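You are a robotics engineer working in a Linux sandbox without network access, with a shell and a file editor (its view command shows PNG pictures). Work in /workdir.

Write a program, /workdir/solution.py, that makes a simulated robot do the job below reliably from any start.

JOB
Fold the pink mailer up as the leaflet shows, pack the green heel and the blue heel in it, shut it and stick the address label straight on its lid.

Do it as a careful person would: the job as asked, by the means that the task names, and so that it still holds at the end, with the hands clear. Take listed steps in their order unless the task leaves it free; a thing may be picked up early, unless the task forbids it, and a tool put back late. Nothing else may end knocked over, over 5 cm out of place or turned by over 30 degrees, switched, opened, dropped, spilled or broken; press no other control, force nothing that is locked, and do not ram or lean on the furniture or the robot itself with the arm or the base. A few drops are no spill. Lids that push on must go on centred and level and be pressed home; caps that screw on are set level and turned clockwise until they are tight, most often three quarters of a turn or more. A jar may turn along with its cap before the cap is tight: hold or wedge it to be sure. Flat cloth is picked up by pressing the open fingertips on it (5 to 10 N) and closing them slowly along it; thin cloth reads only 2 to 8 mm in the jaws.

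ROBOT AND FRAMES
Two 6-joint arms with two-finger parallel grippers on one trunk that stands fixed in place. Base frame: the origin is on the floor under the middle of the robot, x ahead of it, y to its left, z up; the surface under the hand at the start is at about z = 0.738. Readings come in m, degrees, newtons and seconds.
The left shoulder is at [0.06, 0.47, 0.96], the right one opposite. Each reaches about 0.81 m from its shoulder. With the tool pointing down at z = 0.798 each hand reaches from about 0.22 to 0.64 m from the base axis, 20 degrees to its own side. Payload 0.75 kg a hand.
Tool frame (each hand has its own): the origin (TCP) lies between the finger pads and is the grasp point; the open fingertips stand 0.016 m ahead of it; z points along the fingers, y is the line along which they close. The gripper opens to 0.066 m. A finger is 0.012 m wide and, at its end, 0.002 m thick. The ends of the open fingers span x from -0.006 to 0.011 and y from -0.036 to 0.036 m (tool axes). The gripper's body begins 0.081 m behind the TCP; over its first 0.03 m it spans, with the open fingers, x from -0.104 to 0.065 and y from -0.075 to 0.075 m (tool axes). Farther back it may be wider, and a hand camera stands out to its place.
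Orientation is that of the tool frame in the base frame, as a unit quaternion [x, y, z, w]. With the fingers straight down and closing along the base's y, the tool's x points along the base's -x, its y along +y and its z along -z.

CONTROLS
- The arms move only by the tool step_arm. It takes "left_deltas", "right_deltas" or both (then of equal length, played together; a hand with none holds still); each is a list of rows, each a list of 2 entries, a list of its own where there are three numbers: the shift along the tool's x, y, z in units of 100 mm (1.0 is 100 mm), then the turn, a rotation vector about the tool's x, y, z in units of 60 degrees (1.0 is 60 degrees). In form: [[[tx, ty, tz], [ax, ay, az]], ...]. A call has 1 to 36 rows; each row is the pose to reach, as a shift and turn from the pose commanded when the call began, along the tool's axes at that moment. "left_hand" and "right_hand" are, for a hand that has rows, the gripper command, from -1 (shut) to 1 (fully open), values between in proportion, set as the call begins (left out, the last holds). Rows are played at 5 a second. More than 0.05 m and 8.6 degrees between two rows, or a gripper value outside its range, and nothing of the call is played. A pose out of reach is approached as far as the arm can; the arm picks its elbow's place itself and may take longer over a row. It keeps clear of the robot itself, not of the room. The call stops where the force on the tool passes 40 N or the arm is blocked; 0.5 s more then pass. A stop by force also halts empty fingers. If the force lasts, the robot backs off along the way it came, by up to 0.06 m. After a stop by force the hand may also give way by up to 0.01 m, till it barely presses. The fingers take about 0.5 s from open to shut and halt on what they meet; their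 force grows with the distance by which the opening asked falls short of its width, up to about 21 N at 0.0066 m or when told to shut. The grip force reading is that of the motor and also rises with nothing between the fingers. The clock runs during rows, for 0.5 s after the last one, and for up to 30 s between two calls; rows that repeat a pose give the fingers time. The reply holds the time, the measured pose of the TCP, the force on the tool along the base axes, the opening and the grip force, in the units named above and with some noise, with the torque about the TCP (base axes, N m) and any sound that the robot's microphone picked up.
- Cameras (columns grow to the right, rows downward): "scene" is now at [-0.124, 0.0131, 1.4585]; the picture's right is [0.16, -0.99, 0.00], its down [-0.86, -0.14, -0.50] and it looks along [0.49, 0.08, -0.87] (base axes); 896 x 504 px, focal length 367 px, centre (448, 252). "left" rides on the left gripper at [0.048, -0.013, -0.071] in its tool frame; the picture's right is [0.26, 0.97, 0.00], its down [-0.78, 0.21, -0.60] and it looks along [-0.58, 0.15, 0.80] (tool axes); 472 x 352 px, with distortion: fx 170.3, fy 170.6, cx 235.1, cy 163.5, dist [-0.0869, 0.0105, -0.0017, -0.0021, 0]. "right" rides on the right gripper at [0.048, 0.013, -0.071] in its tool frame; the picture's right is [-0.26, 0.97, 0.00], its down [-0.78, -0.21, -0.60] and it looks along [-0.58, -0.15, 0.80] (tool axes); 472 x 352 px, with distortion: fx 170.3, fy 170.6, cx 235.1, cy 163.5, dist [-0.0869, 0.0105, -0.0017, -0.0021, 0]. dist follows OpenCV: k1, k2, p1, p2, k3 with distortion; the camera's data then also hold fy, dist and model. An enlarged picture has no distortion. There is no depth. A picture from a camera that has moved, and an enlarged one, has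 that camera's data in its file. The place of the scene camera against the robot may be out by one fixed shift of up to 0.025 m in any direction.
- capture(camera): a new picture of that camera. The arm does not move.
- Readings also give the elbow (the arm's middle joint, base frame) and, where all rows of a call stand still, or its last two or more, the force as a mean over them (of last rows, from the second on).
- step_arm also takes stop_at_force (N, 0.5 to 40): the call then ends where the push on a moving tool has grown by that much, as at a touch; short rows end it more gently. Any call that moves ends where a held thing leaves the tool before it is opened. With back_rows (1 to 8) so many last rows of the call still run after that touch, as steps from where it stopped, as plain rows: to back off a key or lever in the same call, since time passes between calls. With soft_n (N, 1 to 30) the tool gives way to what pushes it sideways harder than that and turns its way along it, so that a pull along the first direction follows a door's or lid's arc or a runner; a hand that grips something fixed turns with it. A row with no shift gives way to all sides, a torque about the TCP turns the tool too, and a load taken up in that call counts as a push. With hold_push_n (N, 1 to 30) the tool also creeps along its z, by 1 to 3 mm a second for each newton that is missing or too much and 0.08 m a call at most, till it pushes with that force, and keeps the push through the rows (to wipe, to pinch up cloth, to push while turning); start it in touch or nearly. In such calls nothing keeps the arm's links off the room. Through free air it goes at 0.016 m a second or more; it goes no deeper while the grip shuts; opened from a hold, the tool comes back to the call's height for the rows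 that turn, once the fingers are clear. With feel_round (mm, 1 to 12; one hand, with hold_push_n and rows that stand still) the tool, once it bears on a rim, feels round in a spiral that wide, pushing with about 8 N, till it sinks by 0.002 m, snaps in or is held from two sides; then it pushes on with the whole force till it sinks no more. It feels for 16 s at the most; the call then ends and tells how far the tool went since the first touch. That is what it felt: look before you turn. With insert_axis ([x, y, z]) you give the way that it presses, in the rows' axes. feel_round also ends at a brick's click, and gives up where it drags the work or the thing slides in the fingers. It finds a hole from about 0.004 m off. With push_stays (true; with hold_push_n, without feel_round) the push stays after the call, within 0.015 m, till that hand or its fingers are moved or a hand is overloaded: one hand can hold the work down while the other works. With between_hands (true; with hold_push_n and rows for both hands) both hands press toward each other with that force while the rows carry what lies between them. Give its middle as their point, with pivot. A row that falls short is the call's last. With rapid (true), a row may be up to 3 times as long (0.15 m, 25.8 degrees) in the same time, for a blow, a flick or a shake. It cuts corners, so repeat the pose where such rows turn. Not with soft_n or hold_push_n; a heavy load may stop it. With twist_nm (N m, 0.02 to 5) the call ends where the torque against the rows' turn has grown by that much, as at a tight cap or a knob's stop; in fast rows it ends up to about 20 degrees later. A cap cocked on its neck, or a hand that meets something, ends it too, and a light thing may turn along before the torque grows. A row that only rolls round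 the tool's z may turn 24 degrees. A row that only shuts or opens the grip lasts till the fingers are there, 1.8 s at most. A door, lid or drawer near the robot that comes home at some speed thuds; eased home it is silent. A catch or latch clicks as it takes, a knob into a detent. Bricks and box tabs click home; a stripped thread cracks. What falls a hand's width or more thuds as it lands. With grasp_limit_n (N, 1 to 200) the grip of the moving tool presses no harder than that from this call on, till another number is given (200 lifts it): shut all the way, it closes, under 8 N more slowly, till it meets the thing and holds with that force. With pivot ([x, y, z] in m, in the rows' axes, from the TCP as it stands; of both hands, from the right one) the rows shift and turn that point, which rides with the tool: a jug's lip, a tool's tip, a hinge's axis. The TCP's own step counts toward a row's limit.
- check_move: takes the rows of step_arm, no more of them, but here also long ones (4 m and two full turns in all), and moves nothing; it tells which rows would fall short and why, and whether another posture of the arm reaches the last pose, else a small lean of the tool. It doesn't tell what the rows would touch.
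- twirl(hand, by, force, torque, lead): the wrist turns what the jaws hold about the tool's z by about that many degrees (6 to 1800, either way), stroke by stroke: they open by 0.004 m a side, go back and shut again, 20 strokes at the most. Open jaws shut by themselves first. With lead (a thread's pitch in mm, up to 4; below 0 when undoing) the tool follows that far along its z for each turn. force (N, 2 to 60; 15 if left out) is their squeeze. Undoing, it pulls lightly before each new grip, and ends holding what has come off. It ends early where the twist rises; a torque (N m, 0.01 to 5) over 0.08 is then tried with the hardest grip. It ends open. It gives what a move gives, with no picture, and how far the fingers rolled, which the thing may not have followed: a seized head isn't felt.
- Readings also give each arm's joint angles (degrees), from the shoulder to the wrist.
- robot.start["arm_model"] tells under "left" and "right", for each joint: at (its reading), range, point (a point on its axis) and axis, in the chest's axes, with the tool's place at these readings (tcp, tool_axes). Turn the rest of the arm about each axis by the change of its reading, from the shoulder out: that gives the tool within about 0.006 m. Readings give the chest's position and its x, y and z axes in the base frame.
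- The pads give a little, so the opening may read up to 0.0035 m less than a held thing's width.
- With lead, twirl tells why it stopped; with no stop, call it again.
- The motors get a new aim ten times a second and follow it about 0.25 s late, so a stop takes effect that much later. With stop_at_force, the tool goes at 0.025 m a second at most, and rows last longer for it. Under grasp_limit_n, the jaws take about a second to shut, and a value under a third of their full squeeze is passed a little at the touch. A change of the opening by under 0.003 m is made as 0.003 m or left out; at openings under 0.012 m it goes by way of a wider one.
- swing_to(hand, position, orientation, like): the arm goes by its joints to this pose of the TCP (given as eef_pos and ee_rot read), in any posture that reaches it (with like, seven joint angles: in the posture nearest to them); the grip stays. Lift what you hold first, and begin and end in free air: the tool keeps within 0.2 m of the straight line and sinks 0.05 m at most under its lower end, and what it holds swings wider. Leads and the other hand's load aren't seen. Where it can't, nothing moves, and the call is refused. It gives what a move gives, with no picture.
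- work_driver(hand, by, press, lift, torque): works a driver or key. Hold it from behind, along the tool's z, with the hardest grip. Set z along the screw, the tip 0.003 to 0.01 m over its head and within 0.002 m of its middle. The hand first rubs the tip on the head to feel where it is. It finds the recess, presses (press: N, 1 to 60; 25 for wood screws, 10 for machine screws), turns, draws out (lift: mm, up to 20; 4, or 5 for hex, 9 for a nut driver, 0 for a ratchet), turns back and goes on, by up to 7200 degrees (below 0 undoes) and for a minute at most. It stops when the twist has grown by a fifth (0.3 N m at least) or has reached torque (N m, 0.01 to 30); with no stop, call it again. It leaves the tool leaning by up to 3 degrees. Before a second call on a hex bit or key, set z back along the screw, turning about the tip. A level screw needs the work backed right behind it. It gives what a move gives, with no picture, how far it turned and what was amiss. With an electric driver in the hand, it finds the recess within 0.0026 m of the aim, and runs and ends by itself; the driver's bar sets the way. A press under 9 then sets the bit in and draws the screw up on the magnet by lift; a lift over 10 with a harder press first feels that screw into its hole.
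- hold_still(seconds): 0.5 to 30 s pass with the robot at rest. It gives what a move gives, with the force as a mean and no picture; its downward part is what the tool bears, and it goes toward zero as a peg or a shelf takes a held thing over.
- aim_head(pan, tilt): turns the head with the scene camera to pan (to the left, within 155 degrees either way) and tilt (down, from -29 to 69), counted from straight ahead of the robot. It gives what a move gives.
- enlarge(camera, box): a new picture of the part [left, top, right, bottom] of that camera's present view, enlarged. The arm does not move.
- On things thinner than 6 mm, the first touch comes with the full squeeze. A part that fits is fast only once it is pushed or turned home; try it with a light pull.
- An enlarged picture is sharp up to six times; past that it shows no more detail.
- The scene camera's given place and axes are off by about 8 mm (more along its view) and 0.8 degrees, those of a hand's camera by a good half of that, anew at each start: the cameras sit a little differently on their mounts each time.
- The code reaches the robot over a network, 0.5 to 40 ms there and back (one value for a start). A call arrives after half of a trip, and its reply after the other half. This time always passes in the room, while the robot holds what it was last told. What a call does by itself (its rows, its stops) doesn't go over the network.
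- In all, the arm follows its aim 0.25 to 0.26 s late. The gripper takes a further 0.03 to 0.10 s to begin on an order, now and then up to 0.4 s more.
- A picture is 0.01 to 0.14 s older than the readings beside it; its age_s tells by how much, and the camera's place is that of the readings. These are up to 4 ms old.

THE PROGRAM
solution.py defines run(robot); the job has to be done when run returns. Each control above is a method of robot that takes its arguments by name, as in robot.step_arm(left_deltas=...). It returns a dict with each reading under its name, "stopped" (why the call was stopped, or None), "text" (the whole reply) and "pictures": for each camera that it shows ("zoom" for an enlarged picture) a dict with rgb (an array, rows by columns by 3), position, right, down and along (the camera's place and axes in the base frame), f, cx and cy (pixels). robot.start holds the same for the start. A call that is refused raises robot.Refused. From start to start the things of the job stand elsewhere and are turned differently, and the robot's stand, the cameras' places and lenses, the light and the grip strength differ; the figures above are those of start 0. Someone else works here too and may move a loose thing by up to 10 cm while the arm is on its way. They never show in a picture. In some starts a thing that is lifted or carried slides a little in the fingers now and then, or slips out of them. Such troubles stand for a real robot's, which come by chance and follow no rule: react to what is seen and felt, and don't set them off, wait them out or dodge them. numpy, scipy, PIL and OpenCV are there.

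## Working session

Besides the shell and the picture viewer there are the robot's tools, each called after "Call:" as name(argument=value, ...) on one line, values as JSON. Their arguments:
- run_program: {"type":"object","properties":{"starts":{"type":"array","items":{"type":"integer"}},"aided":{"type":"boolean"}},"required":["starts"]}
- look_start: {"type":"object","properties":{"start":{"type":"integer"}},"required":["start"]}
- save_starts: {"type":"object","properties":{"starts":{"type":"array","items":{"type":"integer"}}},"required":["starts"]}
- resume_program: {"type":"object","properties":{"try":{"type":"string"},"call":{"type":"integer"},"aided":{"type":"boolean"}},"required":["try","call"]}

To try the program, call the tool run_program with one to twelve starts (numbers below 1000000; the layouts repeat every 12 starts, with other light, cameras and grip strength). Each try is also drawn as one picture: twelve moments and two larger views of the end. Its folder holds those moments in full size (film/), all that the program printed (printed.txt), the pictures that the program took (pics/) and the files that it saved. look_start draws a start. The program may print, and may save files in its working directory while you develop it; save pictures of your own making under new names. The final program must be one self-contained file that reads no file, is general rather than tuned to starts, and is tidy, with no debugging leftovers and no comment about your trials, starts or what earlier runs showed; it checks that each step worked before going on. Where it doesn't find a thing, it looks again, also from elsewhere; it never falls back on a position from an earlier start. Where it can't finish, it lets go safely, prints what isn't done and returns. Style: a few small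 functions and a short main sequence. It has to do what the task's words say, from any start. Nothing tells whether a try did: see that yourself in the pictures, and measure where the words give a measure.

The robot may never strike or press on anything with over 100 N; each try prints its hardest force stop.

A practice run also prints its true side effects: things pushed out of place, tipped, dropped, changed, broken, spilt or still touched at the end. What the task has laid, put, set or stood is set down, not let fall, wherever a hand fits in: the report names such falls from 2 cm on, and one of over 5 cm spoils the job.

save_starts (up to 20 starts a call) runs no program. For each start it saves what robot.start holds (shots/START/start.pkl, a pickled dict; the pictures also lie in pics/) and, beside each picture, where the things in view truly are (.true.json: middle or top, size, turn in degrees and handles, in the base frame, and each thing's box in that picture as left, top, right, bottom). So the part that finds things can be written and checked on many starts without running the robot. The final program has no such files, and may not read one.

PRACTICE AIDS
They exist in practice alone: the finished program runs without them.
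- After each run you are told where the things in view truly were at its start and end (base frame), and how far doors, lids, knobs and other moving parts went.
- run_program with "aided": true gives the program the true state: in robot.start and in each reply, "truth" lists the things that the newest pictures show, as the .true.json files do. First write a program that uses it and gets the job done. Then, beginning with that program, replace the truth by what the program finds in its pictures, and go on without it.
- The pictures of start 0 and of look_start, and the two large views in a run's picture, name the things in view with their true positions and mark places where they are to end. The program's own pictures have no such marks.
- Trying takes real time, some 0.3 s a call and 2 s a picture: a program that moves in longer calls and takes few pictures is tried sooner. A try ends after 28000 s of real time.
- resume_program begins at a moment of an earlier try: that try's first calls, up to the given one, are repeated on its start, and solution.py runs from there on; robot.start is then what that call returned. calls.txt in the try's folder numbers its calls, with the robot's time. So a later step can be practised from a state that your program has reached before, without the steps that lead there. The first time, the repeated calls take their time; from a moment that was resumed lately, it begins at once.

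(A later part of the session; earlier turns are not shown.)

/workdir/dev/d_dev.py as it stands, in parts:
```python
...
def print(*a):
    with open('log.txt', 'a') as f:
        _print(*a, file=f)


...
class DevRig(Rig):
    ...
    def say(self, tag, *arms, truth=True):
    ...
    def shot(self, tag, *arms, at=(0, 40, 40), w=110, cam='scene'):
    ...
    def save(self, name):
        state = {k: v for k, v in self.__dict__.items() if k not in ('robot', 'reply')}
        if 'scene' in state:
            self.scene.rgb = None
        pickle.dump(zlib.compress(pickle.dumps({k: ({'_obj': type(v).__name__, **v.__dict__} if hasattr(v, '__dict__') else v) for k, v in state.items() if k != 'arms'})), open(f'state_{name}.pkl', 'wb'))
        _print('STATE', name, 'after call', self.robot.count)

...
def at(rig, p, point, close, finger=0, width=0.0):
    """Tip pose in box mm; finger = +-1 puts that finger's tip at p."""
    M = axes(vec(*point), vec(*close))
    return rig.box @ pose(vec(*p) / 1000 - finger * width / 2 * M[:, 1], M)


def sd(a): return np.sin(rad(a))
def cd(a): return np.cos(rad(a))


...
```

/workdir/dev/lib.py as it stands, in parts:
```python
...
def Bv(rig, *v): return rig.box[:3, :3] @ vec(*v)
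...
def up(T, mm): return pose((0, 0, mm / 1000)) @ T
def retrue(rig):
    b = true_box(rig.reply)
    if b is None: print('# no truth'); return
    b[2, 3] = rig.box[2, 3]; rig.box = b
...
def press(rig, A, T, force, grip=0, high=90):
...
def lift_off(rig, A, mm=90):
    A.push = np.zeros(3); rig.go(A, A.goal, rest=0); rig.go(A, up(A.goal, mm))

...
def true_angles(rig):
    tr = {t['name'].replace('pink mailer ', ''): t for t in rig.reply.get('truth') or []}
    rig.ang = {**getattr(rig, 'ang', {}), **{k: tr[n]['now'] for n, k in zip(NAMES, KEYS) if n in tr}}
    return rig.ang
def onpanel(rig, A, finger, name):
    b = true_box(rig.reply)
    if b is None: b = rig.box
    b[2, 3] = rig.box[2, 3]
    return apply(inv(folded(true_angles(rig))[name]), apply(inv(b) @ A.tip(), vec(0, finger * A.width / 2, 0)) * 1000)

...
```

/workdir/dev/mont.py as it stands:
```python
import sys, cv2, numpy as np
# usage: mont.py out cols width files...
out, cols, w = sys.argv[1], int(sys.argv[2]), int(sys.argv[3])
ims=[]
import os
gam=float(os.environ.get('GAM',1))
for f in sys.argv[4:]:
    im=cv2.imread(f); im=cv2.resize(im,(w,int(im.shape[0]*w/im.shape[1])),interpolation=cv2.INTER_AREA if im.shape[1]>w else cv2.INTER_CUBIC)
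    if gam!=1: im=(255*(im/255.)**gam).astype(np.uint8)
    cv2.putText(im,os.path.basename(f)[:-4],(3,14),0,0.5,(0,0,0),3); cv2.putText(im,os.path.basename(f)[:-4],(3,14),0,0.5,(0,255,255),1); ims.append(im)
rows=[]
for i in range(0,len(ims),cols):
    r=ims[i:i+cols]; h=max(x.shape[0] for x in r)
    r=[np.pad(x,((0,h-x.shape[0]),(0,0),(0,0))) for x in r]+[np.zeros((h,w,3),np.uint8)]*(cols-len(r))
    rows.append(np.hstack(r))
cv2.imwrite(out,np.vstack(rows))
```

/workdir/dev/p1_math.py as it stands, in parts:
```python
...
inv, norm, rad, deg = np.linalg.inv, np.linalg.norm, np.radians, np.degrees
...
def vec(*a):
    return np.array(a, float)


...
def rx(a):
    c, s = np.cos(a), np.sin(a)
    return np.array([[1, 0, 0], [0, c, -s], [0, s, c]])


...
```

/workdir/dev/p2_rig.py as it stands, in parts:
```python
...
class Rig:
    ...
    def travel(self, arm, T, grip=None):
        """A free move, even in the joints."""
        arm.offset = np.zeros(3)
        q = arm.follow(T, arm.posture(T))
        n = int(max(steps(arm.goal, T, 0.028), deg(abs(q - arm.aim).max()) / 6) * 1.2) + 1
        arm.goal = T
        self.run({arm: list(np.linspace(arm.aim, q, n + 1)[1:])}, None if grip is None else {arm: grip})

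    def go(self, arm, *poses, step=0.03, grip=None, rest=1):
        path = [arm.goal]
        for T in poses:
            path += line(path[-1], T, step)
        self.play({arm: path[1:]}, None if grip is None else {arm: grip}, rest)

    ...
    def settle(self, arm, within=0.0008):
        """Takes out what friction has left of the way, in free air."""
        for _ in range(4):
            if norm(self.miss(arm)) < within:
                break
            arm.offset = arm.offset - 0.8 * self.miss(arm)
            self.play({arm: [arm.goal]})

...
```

```bash
cd /workdir/dev; cat p3_see.py d_dev.py x_common.py e10.py; cat build.py show.sh
```

```text
# ---------------------------------------------------------------- pictures

class View:
    """An undistorted picture with its camera's pose."""

    def __init__(self, picture):
        self.rgb = np.asarray(picture['rgb'], np.float32)
        self.f, self.centre = picture['f'], vec(picture['cx'], picture['cy'])
        U, _, V = np.linalg.svd(np.column_stack([picture['right'], picture['down'], picture['along']]))
        self.camera = pose(picture['position'], U @ V)

    def pixels(self, points):
        """Where points given in the camera's frame fall."""
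        return points[..., :2] / np.maximum(points[..., 2:], 1e-3) * self.f + self.centre


HALF_OUTLINE = [
    [(13, -114), (85, -114), (85, -112.5), (109, -110.5), (134, -96.3), (134, -60.5), (130, -56.7)],
    [(132, -55.3), (149.2, -55.3), (149.2, -51.5), (214, -48), (214, -39)], [(214, -18), (214, 18)],
    [(214, 39), (214, 48), (149.2, 51.5), (149.2, 55.3), (132, 55.3)],
    [(130, 56.7), (134, 60.5), (134, 96.3), (109, 110.5), (85, 112.5)],
    [(87, 119), (95, 123), (105, 131), (115, 142.5), (128.3, 162), (128.3, 194.5), (77, 213), (77, 220), (72.2, 220),
     (72.2, 252), (70.5, 260.4), (65.8, 267.6), (58.6, 272.3), (50.2, 274), (0, 274)],
    [(79.3, 17), (79.3, 39), (83.7, 39), (83.7, 17)], [(79.3, -39), (79.3, -17), (83.7, -17), (83.7, -39)]]


def outline():
    """Points along the flat blank's cut edges, and their outward normals."""
    points, normals = [], []
    for chain in HALF_OUTLINE:
        for a, b in zip(np.array(chain), np.array(chain[1:])):
            n, t = int(norm(b - a) / 3), unit(b - a)
            for k in range(n if n > 1 else 0):
                x, y = a + (b - a) * (k + 0.5) / n
                points += [(x, y, 3), (-x, y, 3)]
                normals += [(t[1], -t[0], 0), (-t[1], -t[0], 0)]
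    return np.array(points) / 1000, np.array(normals)


def fit_flat(view, T, reaches=(40, 25, 14, 8, 5, 3, 3)):
    """Refines the flat blank's pose T in the camera's frame; also gives the share of edge points that fit."""
    P, N = outline()
    smooth = cv2.GaussianBlur(view.rgb, (0, 0), 1.5)
    light = cv2.GaussianBlur(view.rgb @ np.float32([0.4, 0, 0.6]), (0, 0), 1)
    pink = np.float32((smooth @ vec(1, -2, 1) / (smooth.sum(2) + 30) > 0.05) & (smooth[..., 2] > 90))
    dark = np.float32(smooth.max(2) < 45)
    for reach in reaches:
        C = apply(T, P)
        u = view.pixels(C)
        t = view.pixels(apply(T, P + 1e-4 * np.cross([0, 0, 1], N))) - u
        n = t[:, ::-1] * (1, -1) / (norm(t, axis=1, keepdims=True) + 1e-12)
        n *= np.sign((n * (view.pixels(apply(T, P + 1e-4 * N)) - u)).sum(1))[:, None]
        s = np.arange(-reach - 4, reach + 4.01, 0.5)
        S = u[:, None] + s[None, :, None] * n[:, None]
        v, pk, dk = (map_coordinates(im, [S[..., 1], S[..., 0]], order=1, mode='nearest') for im in (light, pink, dark))
        G = (v[:, 7:-9] - v[:, 9:-7]) * (pk[:, :-16] > 0.5) * (dk[:, 16:] < 0.5)
        k = np.clip((G * (1 - 0.5 * abs(s[8:-8]) / reach)).argmax(1), 1, G.shape[1] - 2)
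        a, b, c = (G[np.arange(len(k)), k + j] for j in (-1, 0, 1))
        found = u + n * (s[8:-8][k] + 0.5 * np.clip(0.5 * (a - c) / np.minimum(a - 2 * b + c, -1e-6), -1, 1))[:, None]
        ok = (C[:, 2] > 0.03) & (u > 5).all(1) & (u < vec(*light.shape[::-1]) - 5).all(1) & (b > 6)
        if ok.sum() < 60:
            return T, 0

        def off(x):
            return ((view.pixels(apply(T @ small(x), P[ok])) - found[ok]) * n[ok]).sum(1)
        fit = least_squares(off, np.zeros(6), loss='cauchy', f_scale=max(0.5, reach / 5), x_scale=[1e-3] * 3 + [1e-2] * 3)
        T = T @ small(fit.x)
    good = (abs(off(np.zeros(6))) < 1).sum()
    return T, good / max(ok.sum(), 200)


def flat_pose(x, y, yaw, z):
    return pose((x, y, z), rz(yaw))


ERROR_SPREAD = np.r_[rad([0.5, 0.5, 0.6, 2, 1.2, 2.5]), [0.005] * 3, rad([0.3] * 3), [0.005] * 3, rad([0.5] * 3)]


def calibrate(rig, sights, box):
    """Fits both arms' errors and the blank's place to sights: (arm, joints, camera mount, blank in camera)."""
    def unpack(x):
        return {arm: x[4 + 18 * i:22 + 18 * i] * ERROR_SPREAD for i, arm in enumerate(rig.arms)}

    def off(x):
        errors, B, out = unpack(x), flat_pose(*x[:4]), [x[4:] * 0.4]
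        for arm, q, mount, seen in sights:
            E = inv(arm.tool(q, errors[arm]) @ small(errors[arm][12:]) @ mount) @ B @ inv(seen)
            out += [E[:3, 3] * 1000, rotvec(E[:3, :3]) * 250]
        return np.concatenate(out)
    start = np.r_[box[:2, 3], np.arctan2(box[1, 0], box[0, 0]), box[2, 3], np.zeros(36)]
    fit = least_squares(off, start, loss='soft_l1', x_scale=np.r_[[0.005] * 4, np.ones(36)])
    for arm, error in unpack(fit.x).items():
        arm.error = error
    return flat_pose(*fit.x[:4]), np.std(fit.fun[36:])


# ---------------------------------------------------------------- DEV
import pickle, base64, zlib, time
np.set_printoptions(precision=1, suppress=True, linewidth=200)
_print = print


def print(*a):
    with open('log.txt', 'a') as f:
        _print(*a, file=f)


NAMES = ['front wall', 'back wall', 'lid', 'tuck flap'] + [s + ' ' + n for s in ('left', 'right') for n in ('front ear', 'back ear', 'outer wall', 'wall top', 'inner wall', 'lid wing')]
SHORT = ['F', 'B', 'L', 'T'] + [s + n for s in 'lr' for n in ('fe', 'be', 'o', 't', 'i', 'w')]


PIV = {'': (0, 0), ' front wall': (0, -54), ' back wall': (0, 54), ' right outer wall': (88.3, 0), ' left outer wall': (-88.3, 0)}
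CEN = {' front wall': (0, -84), ' lid': (0, 167.6), ' right outer wall': (118.75, 0), ' left outer wall': (-118.75, 0), ' right inner wall': (185, 0), ' left inner wall': (-185, 0), ' back wall': (0, 84.65)}


def true_box(reply):
    tr = {t['name']: t for t in reply.get('truth') or []}
    if 'pink mailer' not in tr: return None
    m = tr['pink mailer']
    pairs = [(v, tr['pink mailer' + k].get('pivot', m['centre'])[:2]) for k, v in PIV.items() if 'pink mailer' + k in tr]
    pairs += [(v, tr['pink mailer' + k]['centre'][:2]) for k, v in CEN.items() if 'pink mailer' + k in tr and abs(tr['pink mailer' + k]['centre'][2] - m['centre'][2]) < .0015 and abs(tr['pink mailer' + k]['now']) < 2]
    A, B = np.array(pairs, float).transpose(1, 0, 2)
    x = least_squares(lambda x: np.r_[(A @ rz(x[2])[:2, :2].T + x[:2] - B * 1000).ravel(), deg(x[2]) - m['yaw']], vec(*m['centre'][:2], rad(m['yaw']) / 1000) * 1000).x
    return flat_pose(x[0] / 1000, x[1] / 1000, x[2], m['centre'][2] - 0.0015)


class DevRig(Rig):
    calls = 0
    log = []
    verbose = False

    def trace(self, plans, reply):
        self.log.append(({a.name: (a.q.copy(), a.aim.copy(), a.way.copy(), a.command.copy(), a.offset.copy(), a.force.copy()) for a in plans}))
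        for l in reply['text'].split('\n'):
            if not l.startswith(('left_', 'right_', 'chest', 'head', 'clock', 'right joints', 'left joints')):
                print('   !', l[:150])

    def say(self, tag, *arms, truth=True):
        s = tag
        B = inv(self.box)
        for a in arms:
            s += f' | {a.name[0]} at {apply(B, a.tip()[:3, 3]) * 1000} miss {B[:3, :3] @ self.miss(a) * 1000} F {B[:3, :3] @ a.force} w{a.width * 1000:.1f}'
        if truth:
            tr = {t['name'].replace('pink mailer ', ''): t for t in self.reply.get('truth') or []}
            s += ' | ' + ' '.join(f"{k}{tr[n]['now']:.0f}" for n, k in zip(NAMES, SHORT) if n in tr and abs(tr[n]['now']) > 0.6)
            if 'pink mailer' in tr:
                m = tr['pink mailer']
                E = B @ true_box(self.reply)
                s += f" | off {E[:3, 3] * 1000} {deg(np.arctan2(E[1, 0], E[0, 0])):.1f}" + (f" t{m['tilt']}" if m['tilt'] else '')
        print(s)

    def shot(self, tag, *arms, at=(0, 40, 40), w=110, cam='scene'):
        if cam == 'scene':
            u = self.scene.pixels(apply(inv(self.scene.camera) @ self.box, vec(*at) / 1000))
            v = self.picture('scene', (u[0] - w, u[1] - w * 9 / 16, u[0] + w, u[1] + w * 9 / 16))
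        else:
            v = self.picture(cam)
        DevRig.n = getattr(DevRig, 'n', 0) + 1
        cv2.imwrite(f's{DevRig.n:02d}_{tag.replace(" ", "_")}.jpg', v.rgb[..., ::-1].astype(np.uint8))
        self.say(tag, *arms)
        return v

    def save(self, name):
        state = {k: v for k, v in self.__dict__.items() if k not in ('robot', 'reply')}
        if 'scene' in state:
            self.scene.rgb = None
        pickle.dump(zlib.compress(pickle.dumps({k: ({'_obj': type(v).__name__, **v.__dict__} if hasattr(v, '__dict__') else v) for k, v in state.items() if k != 'arms'})), open(f'state_{name}.pkl', 'wb'))
        _print('STATE', name, 'after call', self.robot.count)

    def load(self):
        for k, v in pickle.loads(zlib.decompress(base64.b64decode(STATE))).items():
            if isinstance(v, dict) and '_obj' in v:
                o = globals()[v['_obj']].__new__(globals()[v['_obj']])
                o.__dict__.update({a: b for a, b in v.items() if a != '_obj'})
                v = o
            setattr(self, k, v)
        self.arms = (self.left, self.right)
        for a in self.arms:
            a.servo = getattr(a, 'servo', SERVO.copy())
            a.offset = getattr(a, 'offset', np.zeros(3)); a.push = getattr(a, 'push', np.zeros(3))
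            a.goal = getattr(a, 'goal', a.tip(a.aim))
        if type(self.robot._r).__name__ == 'Fake':
            self.robot._r.attach(self)


class Counted:
    def __init__(self, robot, count=0):
        self._r, self.count, self.start, self.Refused = robot, count, robot.start, robot.Refused

    def __getattr__(self, k):
        f = getattr(self._r, k)

        def call(**kw):
            self.count += 1
            return f(**kw)
        return call


def at(rig, p, point, close, finger=0, width=0.0):
    """Tip pose in box mm; finger = +-1 puts that finger's tip at p."""
    M = axes(vec(*point), vec(*close))
    return rig.box @ pose(vec(*p) / 1000 - finger * width / 2 * M[:, 1], M)


def sd(a): return np.sin(rad(a))
def cd(a): return np.cos(rad(a))


def guarded(body):
    def run(robot):
        rig = DevRig(Counted(robot, COUNT))
        if STATE: rig.load()
        try:
            body(rig, *rig.arms)
        except (Failed, robot.Refused) as e:
            print('FAILED', e)
            if type(robot).__name__ == 'Fake': raise
            rig.shot('failed', *rig.arms)
        pickle.dump(rig.log, open('log.pkl', 'wb'))
    return run

def Bv(rig, *v): return rig.box[:3, :3] @ vec(*v)
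def tipof(rig, A, finger=0): return apply(inv(rig.box) @ A.tip(), vec(0, finger * A.width / 2, 0)) * 1000
def up(T, mm): return pose((0, 0, mm / 1000)) @ T
def retrue(rig):
    b = true_box(rig.reply)
    if b is None: print('# no truth'); return
    b[2, 3] = rig.box[2, 3]; rig.box = b
def home(arm):
    return pose((0.30, -0.40 * arm.side, 1.0), axes(vec(0, 0, -1), vec(0, 1, 0)))

def press(rig, A, T, force, grip=0, high=90):
    rig.travel(A, up(T, high), grip=grip); rig.go(A, up(T, 6)); rig.settle(A)
    rig.go(A, T, step=0.003, rest=0)
    A.push = vec(0, 0, -0.7 * force)
    for _ in range(4):
        rig.go(A, T, rest=2)
        if A.force[2] > force - 2: break
        A.push[2] -= 0.7 * (force - A.force[2])

def lift_off(rig, A, mm=90):
    A.push = np.zeros(3); rig.go(A, A.goal, rest=0); rig.go(A, up(A.goal, mm))

def drag(rig, spots, target, force=10):
    for A, T in spots.items(): press(rig, A, T, force)
    n = steps(rig.box, target, 0.008) + 2
    rig.play({A: [pose(apply(blend(rig.box, target, (i + 1) / n) @ inv(rig.box), T[:3, 3]), T[:3, :3]) for i in range(n)] for A, T in spots.items()})
    rig.say('dragged', *spots)
    for A in spots: A.push = np.zeros(3)
    rig.play({A: line(A.goal, up(A.goal, 90)) for A in spots})
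    rig.box = target

def lookflat(rig, A):
    v = rig.picture(A.name)
    cam = A.tool(A.q, A.error) @ small(A.error[12:]) @ inv(fk(A.side, A.q)) @ v.camera
    b = true_box(rig.reply)
    seen, share = fit_flat(v, inv(cam) @ (rig.box if b is None else b))
    T = cam @ seen
    rig.box = flat_pose(*T[:2, 3], np.arctan2(T[1, 0], T[0, 0]), rig.box[2, 3])
    print('look', round(share, 2), T[:3, 3] * 1000, round(deg(np.arctan2(T[1, 0], T[0, 0])), 1))

KEYS = [('front', 0), ('back', 0), ('lid', 0), ('tuck', 0)] + [(k, s) for s in (-1, 1) for k in ('front ear', 'back ear', 'outer', 'top', 'inner', 'wing')]
def true_angles(rig):
    tr = {t['name'].replace('pink mailer ', ''): t for t in rig.reply.get('truth') or []}
    rig.ang = {**getattr(rig, 'ang', {}), **{k: tr[n]['now'] for n, k in zip(NAMES, KEYS) if n in tr}}
    return rig.ang
def onpanel(rig, A, finger, name):
    b = true_box(rig.reply)
    if b is None: b = rig.box
    b[2, 3] = rig.box[2, 3]
    return apply(inv(folded(true_angles(rig))[name]), apply(inv(b) @ A.tip(), vec(0, finger * A.width / 2, 0)) * 1000)

@guarded
def run(rig, L, R):
    n = vec(0, 1, 0); e = 80
    sp = lambda p, w=0.066, e=e: at(rig, p, -n * cd(e) - vec(0, 0, sd(e)), n, 1, w)
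    x = -30
    P = vec(x, 274, 0.3); c = vec(0, 220, 1.5)
    rig.shot(f'start', L, at=(0, 200, 30), w=45)
    tell = lambda t: rig.say(f'{t} on {onpanel(rig, L, 1, ("tuck", 0))}', L)
    rig.go(L, sp(P + 4 * n + (0, 0, 5))); rig.settle(L)
    rig.go(L, sp(P + 4 * n), step=0.002, rest=0)
    rig.go(L, sp(P - (0, 0, 0.5)), step=0.002, rest=0)
    L.push = -3 * Bv(rig, *n) + (0, 0, -2); rig.go(L, sp(P), rest=1); tell('push')
    for a in (10, 25, 45, 65, 80):
        M = rx(rad(a)); L.push = -3 * Bv(rig, *(M @ n))
        rig.go(L, sp(c + M @ (P - c - n * 1)), step=0.004, rest=0); tell(f'arc{a}')
    L.push = np.zeros(3)
    rig.go(L, up(L.goal, 8), sp((x, 275, 55)), sp((x, 275, 24))); rig.shot('free', L, at=(0, 200, 30), w=45)
    rig.go(L, *[sp((x, 221 + 54 * cd(a), 54 * sd(a) - 8)) for a in (38, 50, 62, 74, 82)], sp((x, 225, 30)), step=0.008); tell('behind')
    G = at(rig, (x, 226, 30), (0, -cd(e), -sd(e)), n)
    rig.go(L, G, grip=0, step=0.011, rest=4); rig.shot('pinch', L, at=(0, 200, 30), w=45); print(rig.reply.get('left_grip_force'))
    rig.save('b')
    def carry(b, t, slack=2):
        T = folded({('back', 0): b, ('tuck', 0): t})['tuck', 0]
        h = unit(folded({('back', 0): b})['back', 0][:3, 1])
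        return at(rig, apply(T, vec(x, 249, 1.5)) + slack * h, -T[:3, 1], -T[:3, 2])
    for b, t in ((5, 75), (15, 65), (30, 52), (50, 35), (70, 20), (90, 10), (110, 5)):
        rig.go(L, carry(b, t), step=0.012, rest=0)
        (rig.shot if b in (30, 70, 110) else lambda *a, **k: rig.say(*a))(f'carry{b}', L, at=(0, 100, 100))
    rig.grip(L, 0.04); rig.go(L, L.goal @ pose((0, 0, -0.045)), pose(Bv(rig, -.15, 0, .05)) @ L.goal); rig.shot('free', at=(0, 100, 100))
    rig.save('c')
"""build.py exp.py [run_dir state_name]: concatenates the parts into ../solution.py"""
import sys, glob, base64, pickle, re, os
os.chdir(os.path.dirname(os.path.abspath(__file__)))
src=''.join(open(f).read() for f in sorted(glob.glob('p[0-9]*_*.py'),key=lambda f:f.split('_')[0].ljust(4,'0')))+open('d_dev.py').read()+open('x_common.py').read()
if len(sys.argv)>2:
    run=sys.argv[2]
    n=re.findall(rf'STATE {sys.argv[3]} after call (\d+)',open(f'../runs/{run}/printed.txt').read())[-1]
    src+=f"\nSTATE={base64.b64encode(pickle.load(open(f'../runs/{run}/state_{sys.argv[3]}.pkl','rb')))!r}\nCOUNT={n}\n"
    print('resume',run,'call',n)
else: src+="\nSTATE=None\nCOUNT=0\n"
open('lib.py','w').write(src)
open('../solution.py','w').write(src+open(sys.argv[1]).read())
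#!/bin/bash
# show.sh [cols] [width] [glob]: log and montage of the newest run
cd /workdir; d=runs/$(ls -t runs | head -1); echo $d; cut -c1-230 $d/log.txt 2>/dev/null; grep -A12 Traceback $d/printed.txt | tail -4
rm -f pics/m.png; ls $d/s[0-9]*.jpg >/dev/null 2>&1 && python3 dev/mont.py pics/m.png ${1:-4} ${2:-420} $(ls $d/${3:-s[0-9]*}.jpg)
```

Call:
resume_program(try="022_start3", call=113, aided=true)

```text
start 3: the program ran to its end; ended at 203 s after 32 calls; force stops 0; side effects: sp box is still touched; picture: runs/024_start3/film.png
truly, at the start (base frame, m): pink mailer middle [0.337, 0.037, 0.745], turned -104.0 degrees; green heel middle [0.36, 0.385, 0.753], turned -7.0 degrees; pink mailer inside top [0.341, 0.036, 0.747], turned -104.0 degrees; blue heel middle [0.531, 0.244, 0.753], turned 15.0 degrees; address label middle [0.428, -0.192, 0.819], turned -121.0 degrees; pink mailer right outer wall middle [0.308, -0.078, 0.745], turned to -0.0 degrees (shut 90.0, open 0.0); pink mailer right back ear middle [0.391, -0.089, 0.745], turned to 0.0 degrees (shut 90.0, open 0.0); pink mailer right wall top middle [0.3, -0.111, 0.745], turned to 0.0 degrees (shut 90.0, open 0.0); pink mailer back wall middle [0.419, 0.016, 0.745], turned to -0.0 degrees (shut 90.0, open 0.0); pink mailer right inner wall middle [0.292, -0.143, 0.745], turned to 0.0 degrees (shut 90.0, open 0.0); pink mailer right front ear middle [0.23, -0.048, 0.745], turned to -0.0 degrees (shut 90.0, open 0.0); pink mailer right lid wing middle [0.476, -0.101, 0.745], turned to 0.0 degrees (shut 90.0, open 0.0); pink mailer front wall middle [0.256, 0.058, 0.745], turned to 0.0 degrees (shut 90.0, open 0.0); pink mailer lid middle [0.5, -0.004, 0.745], turned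 to -0.0 degrees (shut 90.0, open 0.0); label feeder middle [0.469, -0.217, 0.781], turned -121.0 degrees; pink mailer left back ear middle [0.445, 0.122, 0.745], turned to 0.0 degrees (shut 90.0, open 0.0)
truly, at the end (base frame, m): pink mailer middle [0.242, 0.088, 0.745], turned -89.0 degrees; green heel middle [0.36, 0.385, 0.753], turned -7.0 degrees; pink mailer inside top [0.246, 0.088, 0.747], turned -89.0 degrees; blue heel middle [0.531, 0.244, 0.753], turned 15.0 degrees; address label middle [0.428, -0.192, 0.819], turned -121.0 degrees; pink mailer back wall middle [0.327, 0.089, 0.745], turned to -0.0 degrees (shut 90.0, open 0.0); pink mailer right back ear middle [0.326, -0.02, 0.745], turned to 0.0 degrees (shut 90.0, open 0.0); pink mailer right outer wall middle [0.243, -0.031, 0.745], turned to 0.2 degrees (shut 90.0, open 0.0); pink mailer left back ear middle [0.324, 0.197, 0.745], turned to 0.0 degrees (shut 90.0, open 0.0); pink mailer lid middle [0.41, 0.089, 0.745], turned to 0.1 degrees (shut 90.0, open 0.0); pink mailer front wall middle [0.158, 0.087, 0.745], turned to 0.0 degrees (shut 90.0, open 0.0); pink mailer left outer wall middle [0.241, 0.207, 0.745], turned to 0.1 degrees (shut 90.0, open 0.0); pink mailer right wall top middle [0.244, -0.065, 0.746], turned to 0.2 degrees (shut 90.0, open 0.0); pink mailer right lid wing middle [0.411, -0.01, 0.745], turned to -0.0 degrees (shut 90.0, open 0.0); pink mailer right front ear middle [0.16, -0.022, 0.745], turned to 0.0 degrees (shut 90.0, open 0.0); pink mailer left lid wing middle [0.409, 0.189, 0.745], turned to 0.0 degrees (shut 90.0, open 0.0)
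truly, parts that move: pink mailer right outer wall turns from 90 (shut) to 0 (open) degrees: -0 at the start, -0 to 0.2 on the way, 0.2 at the end; pink mailer right back ear turns from 90 (shut) to 0 (open) degrees: 0 at the start, 0 to 0 on the way, 0 at the end; pink mailer right wall top turns from 90 (shut) to 0 (open) degrees: 0 at the start, 0 to 0.2 on the way, 0.2 at the end; pink mailer back wall turns from 90 (shut) to 0 (open) degrees: -0 at the start, -0 to 4.3 on the way, -0 at the end; pink mailer right inner wall turns from 90 (shut) to 0 (open) degrees: 0 at the start, 0 to 0 on the way, -0 at the end; pink mailer right front ear turns from 90 (shut) to 0 (open) degrees: -0 at the start, -0 to -0 on the way, 0 at the end; pink mailer right lid wing turns from 90 (shut) to 0 (open) degrees: 0 at the start, 0 to 0 on the way, -0 at the end; pink mailer front wall turns from 90 (shut) to 0 (open) degrees: 0 at the start, 0 to 0 on the way, 0 at the end
STATE b after call 132
STATE c after call 145
```

View /workdir/start0/pics/000_scene.png

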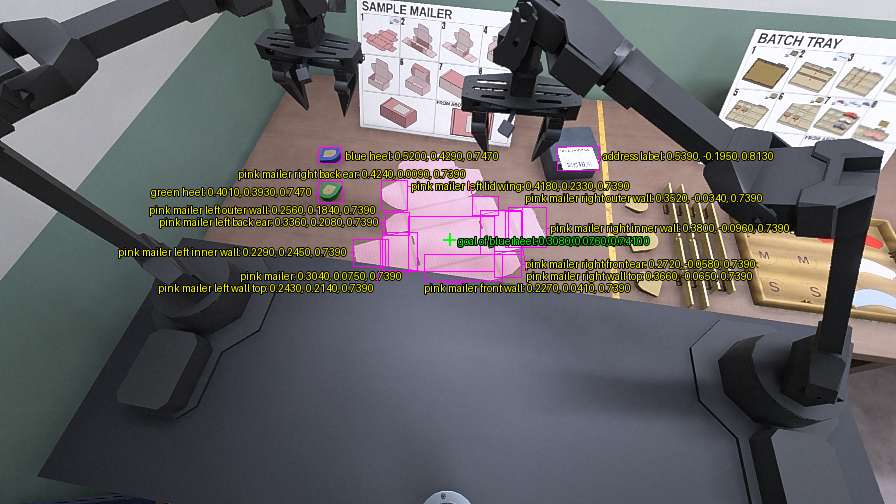

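```bash
cd /workdir; dev/show.sh 3 480
```

```text
runs/024_start3
start | l at [-39.6 225.1 106.2] miss [ 0.4 -0.4  0.1] F [ -7.4 -10.9  -0.5] w65.8 |  | off [0. 0. 0.] -0.0
push on [-28.2 275.6   0.7] | l at [-29.4 242.4   7.9] miss [0.6 0.9 1.9] F [-3.9 -0.1 -1.3] w66.0 |  | off [ 0.5 -0.4  0. ] 0.4
arc10 on [-28.3 275.5   0.7] | l at [-29.2 242.   18.8] miss [0.8 2.1 3.5] F [-1.   3.5 -3.3] w66.0 | B2 L2 | off [ 0.5 -0.4  0. ] 0.3
arc25 on [-27.7 275.1   1.2] | l at [-30.7 239.3  32.3] miss [-0.7  3.2  3.7] F [ 7.5 16.6 -1.8] w66.0 | B3 L4 T1 | off [ 0.8 -1.2  0. ] 0.8
arc45 on [-28.4 275.3   1. ] | l at [-32.9 234.5  50.5] miss [-2.9  8.7  6.6] F [ 6.8 20.8  0.7] w66.0 | B4 L9 T4 | off [ 1.5 -2.3  0. ] 1.4
arc65 on [-16.3 250.3  52.4] | l at [-26.6 209.8  58.3] miss [ 3.4 -1.2  3.5] F [ 6.5  7.8 -1.2] w65.8 |  | off [ 3.1 -6.8  0. ] 3.0
arc80 on [-18.8 236.   51. ] | l at [-28.3 195.5  57.2] miss [ 1.7 -2.4 -2. ] F [ 6.6 10.3 -2.1] w65.8 |  | off [ 3.1 -6.8  0. ] 3.0
free | l at [-30.1 242.   30. ] miss [-0.1 -0.5  0.2] F [2.2 3.2 1.7] w65.8 |  | off [ 3.1 -6.8  0. ] 3.0
behind on [-19.7 231.   27.4] | l at [-28.7 190.4  33.5] miss [ 1.3 -2.1 -2.2] F [2.9 3.7 0.7] w65.8 |  | off [ 3.1 -6.8  0. ] 3.0
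pinch | l at [-28.8 225.8  33.4] miss [ 1.2 -0.2  3.4] F [-7.2 -9.5  0.7] w0.0 |  | off [ 3.1 -6.8  0. ] 3.0
None
carry5 | l at [-28.6 226.8  47. ] miss [1.4 0.4 2.3] F [ 0.7 -0.3 -3.2] w0.0 |  | off [ 3.1 -6.8  0. ] 3.0
carry15 | l at [-29.8 219.8  74.1] miss [ 0.2 -1.5  0.6] F [ 4.2  7.3 -1.9] w0.0 |  | off [ 3.1 -6.8  0. ] 3.0
carry30 | l at [-28.9 202.  114.6] miss [ 1.1 -1.6  0.4] F [ 8.3 10.7 -0.6] w0.0 |  | off [ 3.1 -6.8  0. ] 3.0
carry50 | l at [-27.8 163.8 160.1] miss [ 2.2 -0.7  1. ] F [7.2 8.1 0.7] w0.0 |  | off [ 3.1 -6.8  0. ] 3.0
carry70 | l at [-28.8 111.2 190.7] miss [ 1.2 -0.3  2.3] F [5.7 6.4 1. ] w0.0 |  | off [ 3.1 -6.8  0. ] 3.0
carry90 | l at [-27.6  48.6 200.8] miss [ 2.4 -0.4  2.8] F [5.9 4.6 0.9] w0.0 |  | off [ 3.1 -6.8  0. ] 3.0
carry110 | l at [-27.4 -16.2 188.5] miss [ 2.6 -0.4  2.9] F [ 5.2  2.2 -0.5] w0.0 |  | off [ 3.1 -6.8  0. ] 3.0
free |  | off [ 3.1 -6.8  0. ] 3.0
```

View /workdir/pics/m.png

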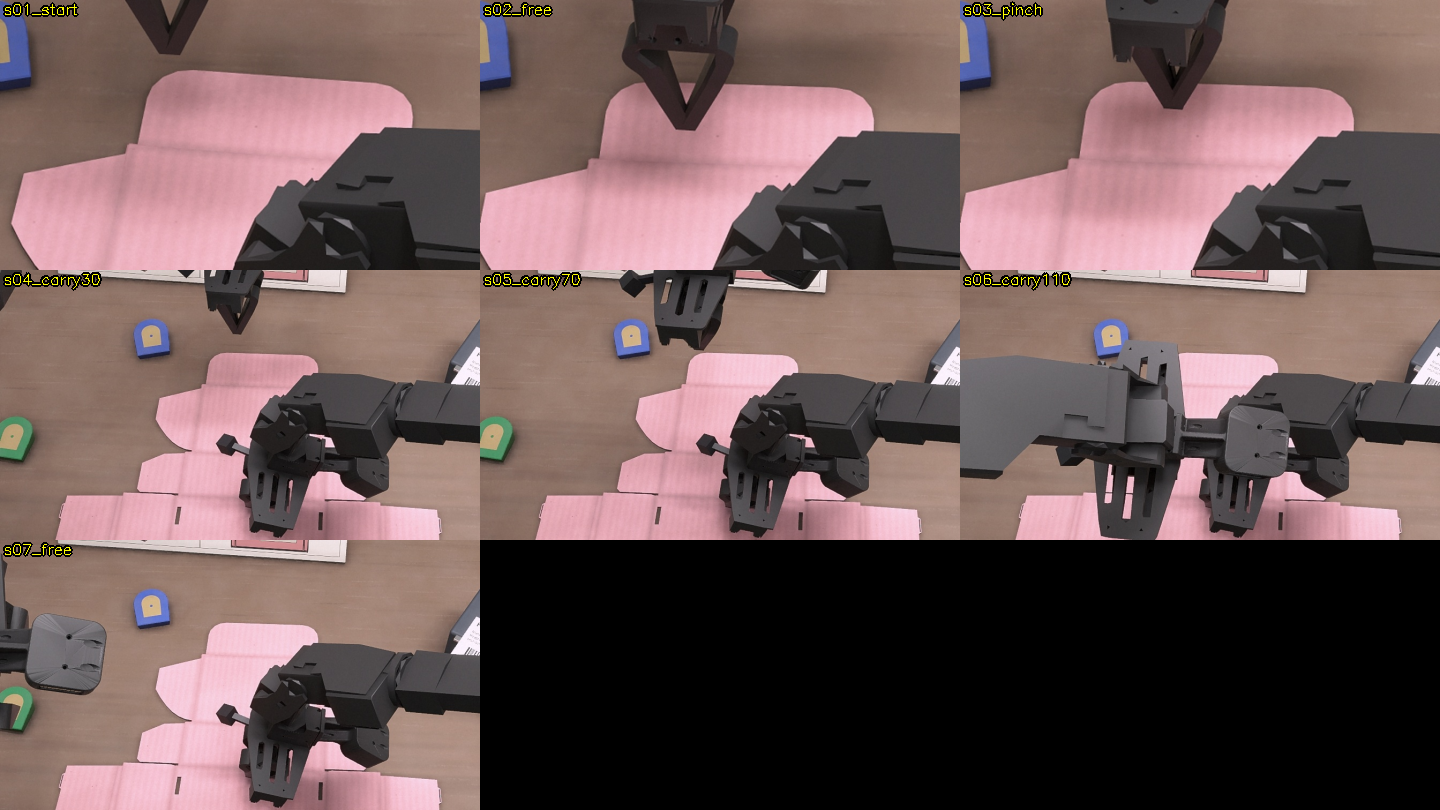

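```bash
cd /workdir/dev
cat dry.py; cat > e11.py <<'E'

@guarded
def run(rig, L, R):
    n = vec(0, 1, 0); e = 80
    sp = lambda p, w=0.066, e=e: at(rig, p, -n * cd(e) - vec(-0.25, 0, sd(e)), -n, -1, w)
    x = -35
    P = vec(x, 274, 0.3); c = vec(0, 220, 1.5)
    lift_off(rig, R)
    rig.travel(L, sp(P + (-30, 0, 100)))
    press(rig, R, at(rig, (45, 145, 3), (-0.4, 0, -1), n), 20)
    rig.shot(f'start', L, R, at=(0, 200, 30), w=80); retrue(rig)
    tell = lambda t: rig.say(f'{t} on {onpanel(rig, L, -1, ("tuck", 0))}', L)
    rig.go(L, sp(P + 4 * n + (0, 0, 5))); rig.settle(L)
    rig.go(L, sp(P + 4 * n), step=0.002, rest=0)
    rig.go(L, sp(P - (0, 0, 0.5)), step=0.002, rest=0)
    L.push = -3 * Bv(rig, *n) + (0, 0, -2); rig.go(L, sp(P), rest=1); tell('push')
    for a in (10, 25, 45, 70):
        M = rx(rad(a)); L.push = -3 * Bv(rig, *(M @ n))
        rig.go(L, sp(c + M @ (P - c)), step=0.004, rest=0); tell(f'arc{a}')
    L.push = np.zeros(3)
    rig.go(L, up(L.goal, 8), sp((x, 277, 55)), sp((x, 277, 15))); rig.shot('free', L, at=(0, 200, 30), w=45)
    rig.save('b')
    def behind(a, d=10):
        if a < 90: return sp(c + (x, 54 * cd(a) + 1.5 * sd(a), 54 * sd(a) - d))
        return sp(c + (x, (54 - d) * cd(a) + 1.5 * sd(a), (54 - d) * sd(a) - 1.5 * cd(a)))
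    for top in (100, 130, 155, 170, 180, 180):
        rig.go(L, *[behind(a) for a in np.linspace(28, top, 14)], rest=2); tell(f'top{top}')
        rig.go(L, *[behind(a) for a in np.linspace(top, 28, 14)], rest=2); print('  rest', true_angles(rig)['tuck', 0])
    rig.shot('free', L, at=(0, 200, 30), w=45)
    rig.save('c')
E
python3 build.py e11.py 022_start3 a && python3 dry.py | tail -3
```

```text
"""Runs solution.py on a kinematic stand-in, to catch reach and coding errors."""
import sys, os, pickle, numpy as np, importlib.util
os.makedirs('/tmp/dry',exist_ok=True); os.chdir('/tmp/dry'); os.system('rm -f /tmp/dry/*')
spec=importlib.util.spec_from_file_location('sol','/workdir/solution.py'); S=importlib.util.module_from_spec(spec); sys.modules['sol']=S; spec.loader.exec_module(S)
class Fake:
    Refused=ValueError
    start=pickle.load(open('/workdir/shots/3/start.pkl','rb'))
    rows=0
    def attach(self,rig): self.rig=rig
    def reply(self):
        r={'stopped':None,'text':''}
        for a in self.rig.arms:
            T=S.fk(a.side,a.aim); n=a.name
            r.update({n+'_eef_pos':T[:3,3],n+'_ee_rot':S.Rotation.from_matrix(T[:3,:3]).as_quat(),n+'_joint angles':np.insert(S.deg(a.aim),2,0),n+'_width':a.width,n+'_ft_force':[0,0,0],n+'_mean force':[0,0,0],n+'_grip_force':0})
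        return r
    def step_arm(self,**k):
        for a in self.rig.arms:
            if a.name+'_hand' in k: a.width=(k[a.name+'_hand']+1)*.033
        self.rows+=3+max(len(v) for n,v in k.items() if 'deltas' in n); return self.reply()
    def __getattr__(self,k): return lambda **kw: self.reply()
    def enlarge(self,**k): return {'pictures':{'zoom':self.start['pictures']['scene']},'text':''}
f=Fake(); S.run(f); print('dry ok, s',f.rows/5); os.system("grep -h 'CLASH\\|^#' log.txt 2>/dev/null | head -%s"%(sys.argv[1] if len(sys.argv)>1 else 20))
resume 022_start3 call 113
STATE b after call 135Traceback (most recent call last):
  File "/workdir/dev/dry.py", line 22, in <module>
    f=Fake(); S.run(f); print('dry ok, s',f.rows/5); os.system("grep -h 'CLASH\\|^#' log.txt 2>/dev/null | head -%s"%(sys.argv[1] if len(sys.argv)>1 else 20))
              ~~~~~^^^
  File "/workdir/solution.py", line 566, in run
    body(rig, *rig.arms)
    ~~~~^^^^^^^^^^^^^^^^
  File "/workdir/solution.py", line 654, in run
    rig.go(L, *[behind(a) for a in np.linspace(top, 28, 14)], rest=2); print('  rest', true_angles(rig)['tuck', 0])
                                                                                       ~~~~~~~~~~~~~~~~^^^^^^^^^^^
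KeyError: ('tuck', 0)
```

```bash
cd /workdir/dev; sed -i "s/true_angles(rig)\['tuck', 0\]/true_angles(rig).get(('tuck', 0))/" e11.py; python3 build.py e11.py 022_start3 a && python3 dry.py | tail -3
```

```text
resume 022_start3 call 113
STATE b after call 135
STATE c after call 148
dry ok, s 79.4
```

Call:
resume_program(try="022_start3", call=113, aided=true)

```text
start 3: the program ran to its end; ended at 248 s after 39 calls; force stops 0; side effects: sp box lid is still touched; picture: runs/025_start3/film.png
truly, at the start (base frame, m): pink mailer middle [0.337, 0.037, 0.745], turned -104.0 degrees; green heel middle [0.36, 0.385, 0.753], turned -7.0 degrees; pink mailer inside top [0.341, 0.036, 0.747], turned -104.0 degrees; blue heel middle [0.531, 0.244, 0.753], turned 15.0 degrees; address label middle [0.428, -0.192, 0.819], turned -121.0 degrees; pink mailer right outer wall middle [0.308, -0.078, 0.745], turned to -0.0 degrees (shut 90.0, open 0.0); pink mailer right back ear middle [0.391, -0.089, 0.745], turned to 0.0 degrees (shut 90.0, open 0.0); pink mailer right wall top middle [0.3, -0.111, 0.745], turned to 0.0 degrees (shut 90.0, open 0.0); pink mailer back wall middle [0.419, 0.016, 0.745], turned to -0.0 degrees (shut 90.0, open 0.0); pink mailer right inner wall middle [0.292, -0.143, 0.745], turned to 0.0 degrees (shut 90.0, open 0.0); pink mailer right front ear middle [0.23, -0.048, 0.745], turned to -0.0 degrees (shut 90.0, open 0.0); pink mailer right lid wing middle [0.476, -0.101, 0.745], turned to 0.0 degrees (shut 90.0, open 0.0); pink mailer front wall middle [0.256, 0.058, 0.745], turned to 0.0 degrees (shut 90.0, open 0.0); pink mailer lid middle [0.5, -0.004, 0.745], turned to -0.0 degrees (shut 90.0, open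 0.0); label feeder middle [0.469, -0.217, 0.781], turned -121.0 degrees; pink mailer left back ear middle [0.445, 0.122, 0.745], turned to 0.0 degrees (shut 90.0, open 0.0)
truly, at the end (base frame, m): pink mailer middle [0.249, 0.09, 0.745], turned -92.0 degrees; green heel middle [0.36, 0.385, 0.753], turned -7.0 degrees; pink mailer inside top [0.253, 0.09, 0.747], turned -92.0 degrees; blue heel middle [0.531, 0.244, 0.753], turned 15.0 degrees; address label middle [0.428, -0.192, 0.819], turned -121.0 degrees; pink mailer right lid wing middle [0.412, -0.016, 0.745], turned to 0.1 degrees (shut 90.0, open 0.0); pink mailer tuck flap middle [0.495, 0.08, 0.745], turned to 0.0 degrees (shut 90.0, open 0.0); pink mailer lid middle [0.416, 0.083, 0.745], turned to 0.0 degrees (shut 90.0, open 0.0); pink mailer back wall middle [0.333, 0.087, 0.745], turned to -0.0 degrees (shut 90.0, open 0.0); pink mailer right back ear middle [0.327, -0.022, 0.745], turned to 0.1 degrees (shut 90.0, open 0.0); pink mailer left lid wing middle [0.42, 0.183, 0.745], turned to 0.0 degrees (shut 90.0, open 0.0); pink mailer right outer wall middle [0.244, -0.029, 0.745], turned to 0.0 degrees (shut 90.0, open 0.0); pink mailer left back ear middle [0.336, 0.195, 0.745], turned to 0.0 degrees (shut 90.0, open 0.0); pink mailer right wall top middle [0.243, -0.063, 0.745], turned to 0.2 degrees (shut 90.0, open 0.0); pink mailer right inner wall middle [0.241, -0.096, 0.745], turned to -0.0 degrees (shut 90.0, open 0.0); pink mailer left outer wall middle [0.253, 0.209, 0.745], turned to 0.0 degrees (shut 90.0, open 0.0)
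truly, parts that move: pink mailer right outer wall turns from 90 (shut) to 0 (open) degrees: -0 at the start, -0 to -0 on the way, 0 at the end; pink mailer right back ear turns from 90 (shut) to 0 (open) degrees: 0 at the start, 0 to 0.1 on the way, 0.1 at the end; pink mailer right wall top turns from 90 (shut) to 0 (open) degrees: 0 at the start, 0 to 0.2 on the way, 0.2 at the end; pink mailer back wall turns from 90 (shut) to 0 (open) degrees: -0 at the start, -0 to -0 on the way, -0 at the end; pink mailer right inner wall turns from 90 (shut) to 0 (open) degrees: 0 at the start, 0 to 0 on the way, -0 at the end; pink mailer right front ear turns from 90 (shut) to 0 (open) degrees: -0 at the start, -0 to -0 on the way, -0 at the end; pink mailer right lid wing turns from 90 (shut) to 0 (open) degrees: 0 at the start, 0 to 0.1 on the way, 0.1 at the end; pink mailer front wall turns from 90 (shut) to 0 (open) degrees: 0 at the start, 0 to 0 on the way, 0 at the end
STATE b after call 139
STATE c after call 152
```

```bash
cd /workdir; dev/show.sh 3 400
```

```text
runs/025_start3
start | l at [-66.  241.7 104. ] miss [ 0.4  0.2 -1.7] F [ 2.6  3.3 -2.1] w65.8 | r at [ 44.2 144.8   4.9] miss [-0.8 -0.2  1.9] F [-3.6  0.8 20.3] w0.0 |  | off [ 0.7 -0.4  0. ] 0.2
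push on [-34.4 275.6   3.1] | l at [-35.8 243.1   8.4] miss [0.5 1.6 2.7] F [ 5.8 16.6 -1.7] w66.0 |  | off [0. 0. 0.] -0.0
arc10 on [-33.2 269.1   7.8] | l at [-34.8 236.8  13.5] miss [ 1.6 -4.1 -1.6] F [ 5.2  8.8 -3.2] w65.8 |  | off [0. 0. 0.] -0.0
arc25 on [-33.4 265.9  21.5] | l at [-35.  233.5  27.1] miss [ 1.4 -3.4 -1.5] F [ 5.5  9.9 -1.8] w65.8 |  | off [0. 0. 0.] -0.0
arc45 on [-32.7 256.4  36.8] | l at [-34.3 224.   42.4] miss [ 2.  -2.5 -1.8] F [ 5.6 10.1 -2.2] w65.8 |  | off [0. 0. 0.] -0.0
arc70 on [-33.9 238.1  49.5] | l at [-35.5 205.7  55.1] miss [ 0.9 -1.4 -2.2] F [ 5.2  8.5 -0.9] w65.8 |  | off [0. 0. 0.] -0.0
free | l at [-37.6 243.9  21.3] miss [-1.3 -0.5  0.9] F [-1.8 -3.9  1.5] w65.8 |  | off [0. 0. 0.] -0.0
top100 on [-33.7 214.4  46.4] | l at [-35.2 181.9  51.7] miss [1.2 0.6 1.2] F [ 5.8  7.3 -2. ] w65.8 |  | off [0. 0. 0.] -0.0
  rest 0.0
top130 on [-34.2 193.5  38.1] | l at [-35.7 161.   43.5] miss [0.7 0.7 1.9] F [ 4.6  6.  -1.3] w65.8 |  | off [0. 0. 0.] -0.0
  rest 0.0
top155 on [-33.9 181.   21.5] | l at [-35.5 148.6  27. ] miss [0.9 0.4 0.1] F [2.  2.7 1. ] w65.8 |  | off [-0.1  0.   0. ] 0.0
  rest 0.0
top170 on [-33.5 177.5  13.4] | l at [-35.1 145.1  18.5] miss [1.3 0.7 2.5] F [0.4 1.8 1.3] w65.8 |  | off [-0.1  0.   0. ] 0.0
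  rest 0.0
top180 on [-33.3 177.2   6.3] | l at [-34.9 144.8  11.4] miss [1.4 1.3 3. ] F [1.7 1.5 1.3] w65.8 |  | off [-0.1  0.   0. ] 0.0
  rest 0.0
top180 on [-33.6 176.4   5.4] | l at [-35.1 144.   10.8] miss [1.2 0.5 2.4] F [1.5 1.3 1.7] w65.8 |  | off [-0.1  0.   0. ] 0.0
  rest 0.0
free | l at [-35.8 236.5  25.3] miss [0.6 0.7 3.1] F [-4.8 -9.6  1.1] w65.8 |  | off [0. 0. 0.] -0.0
```

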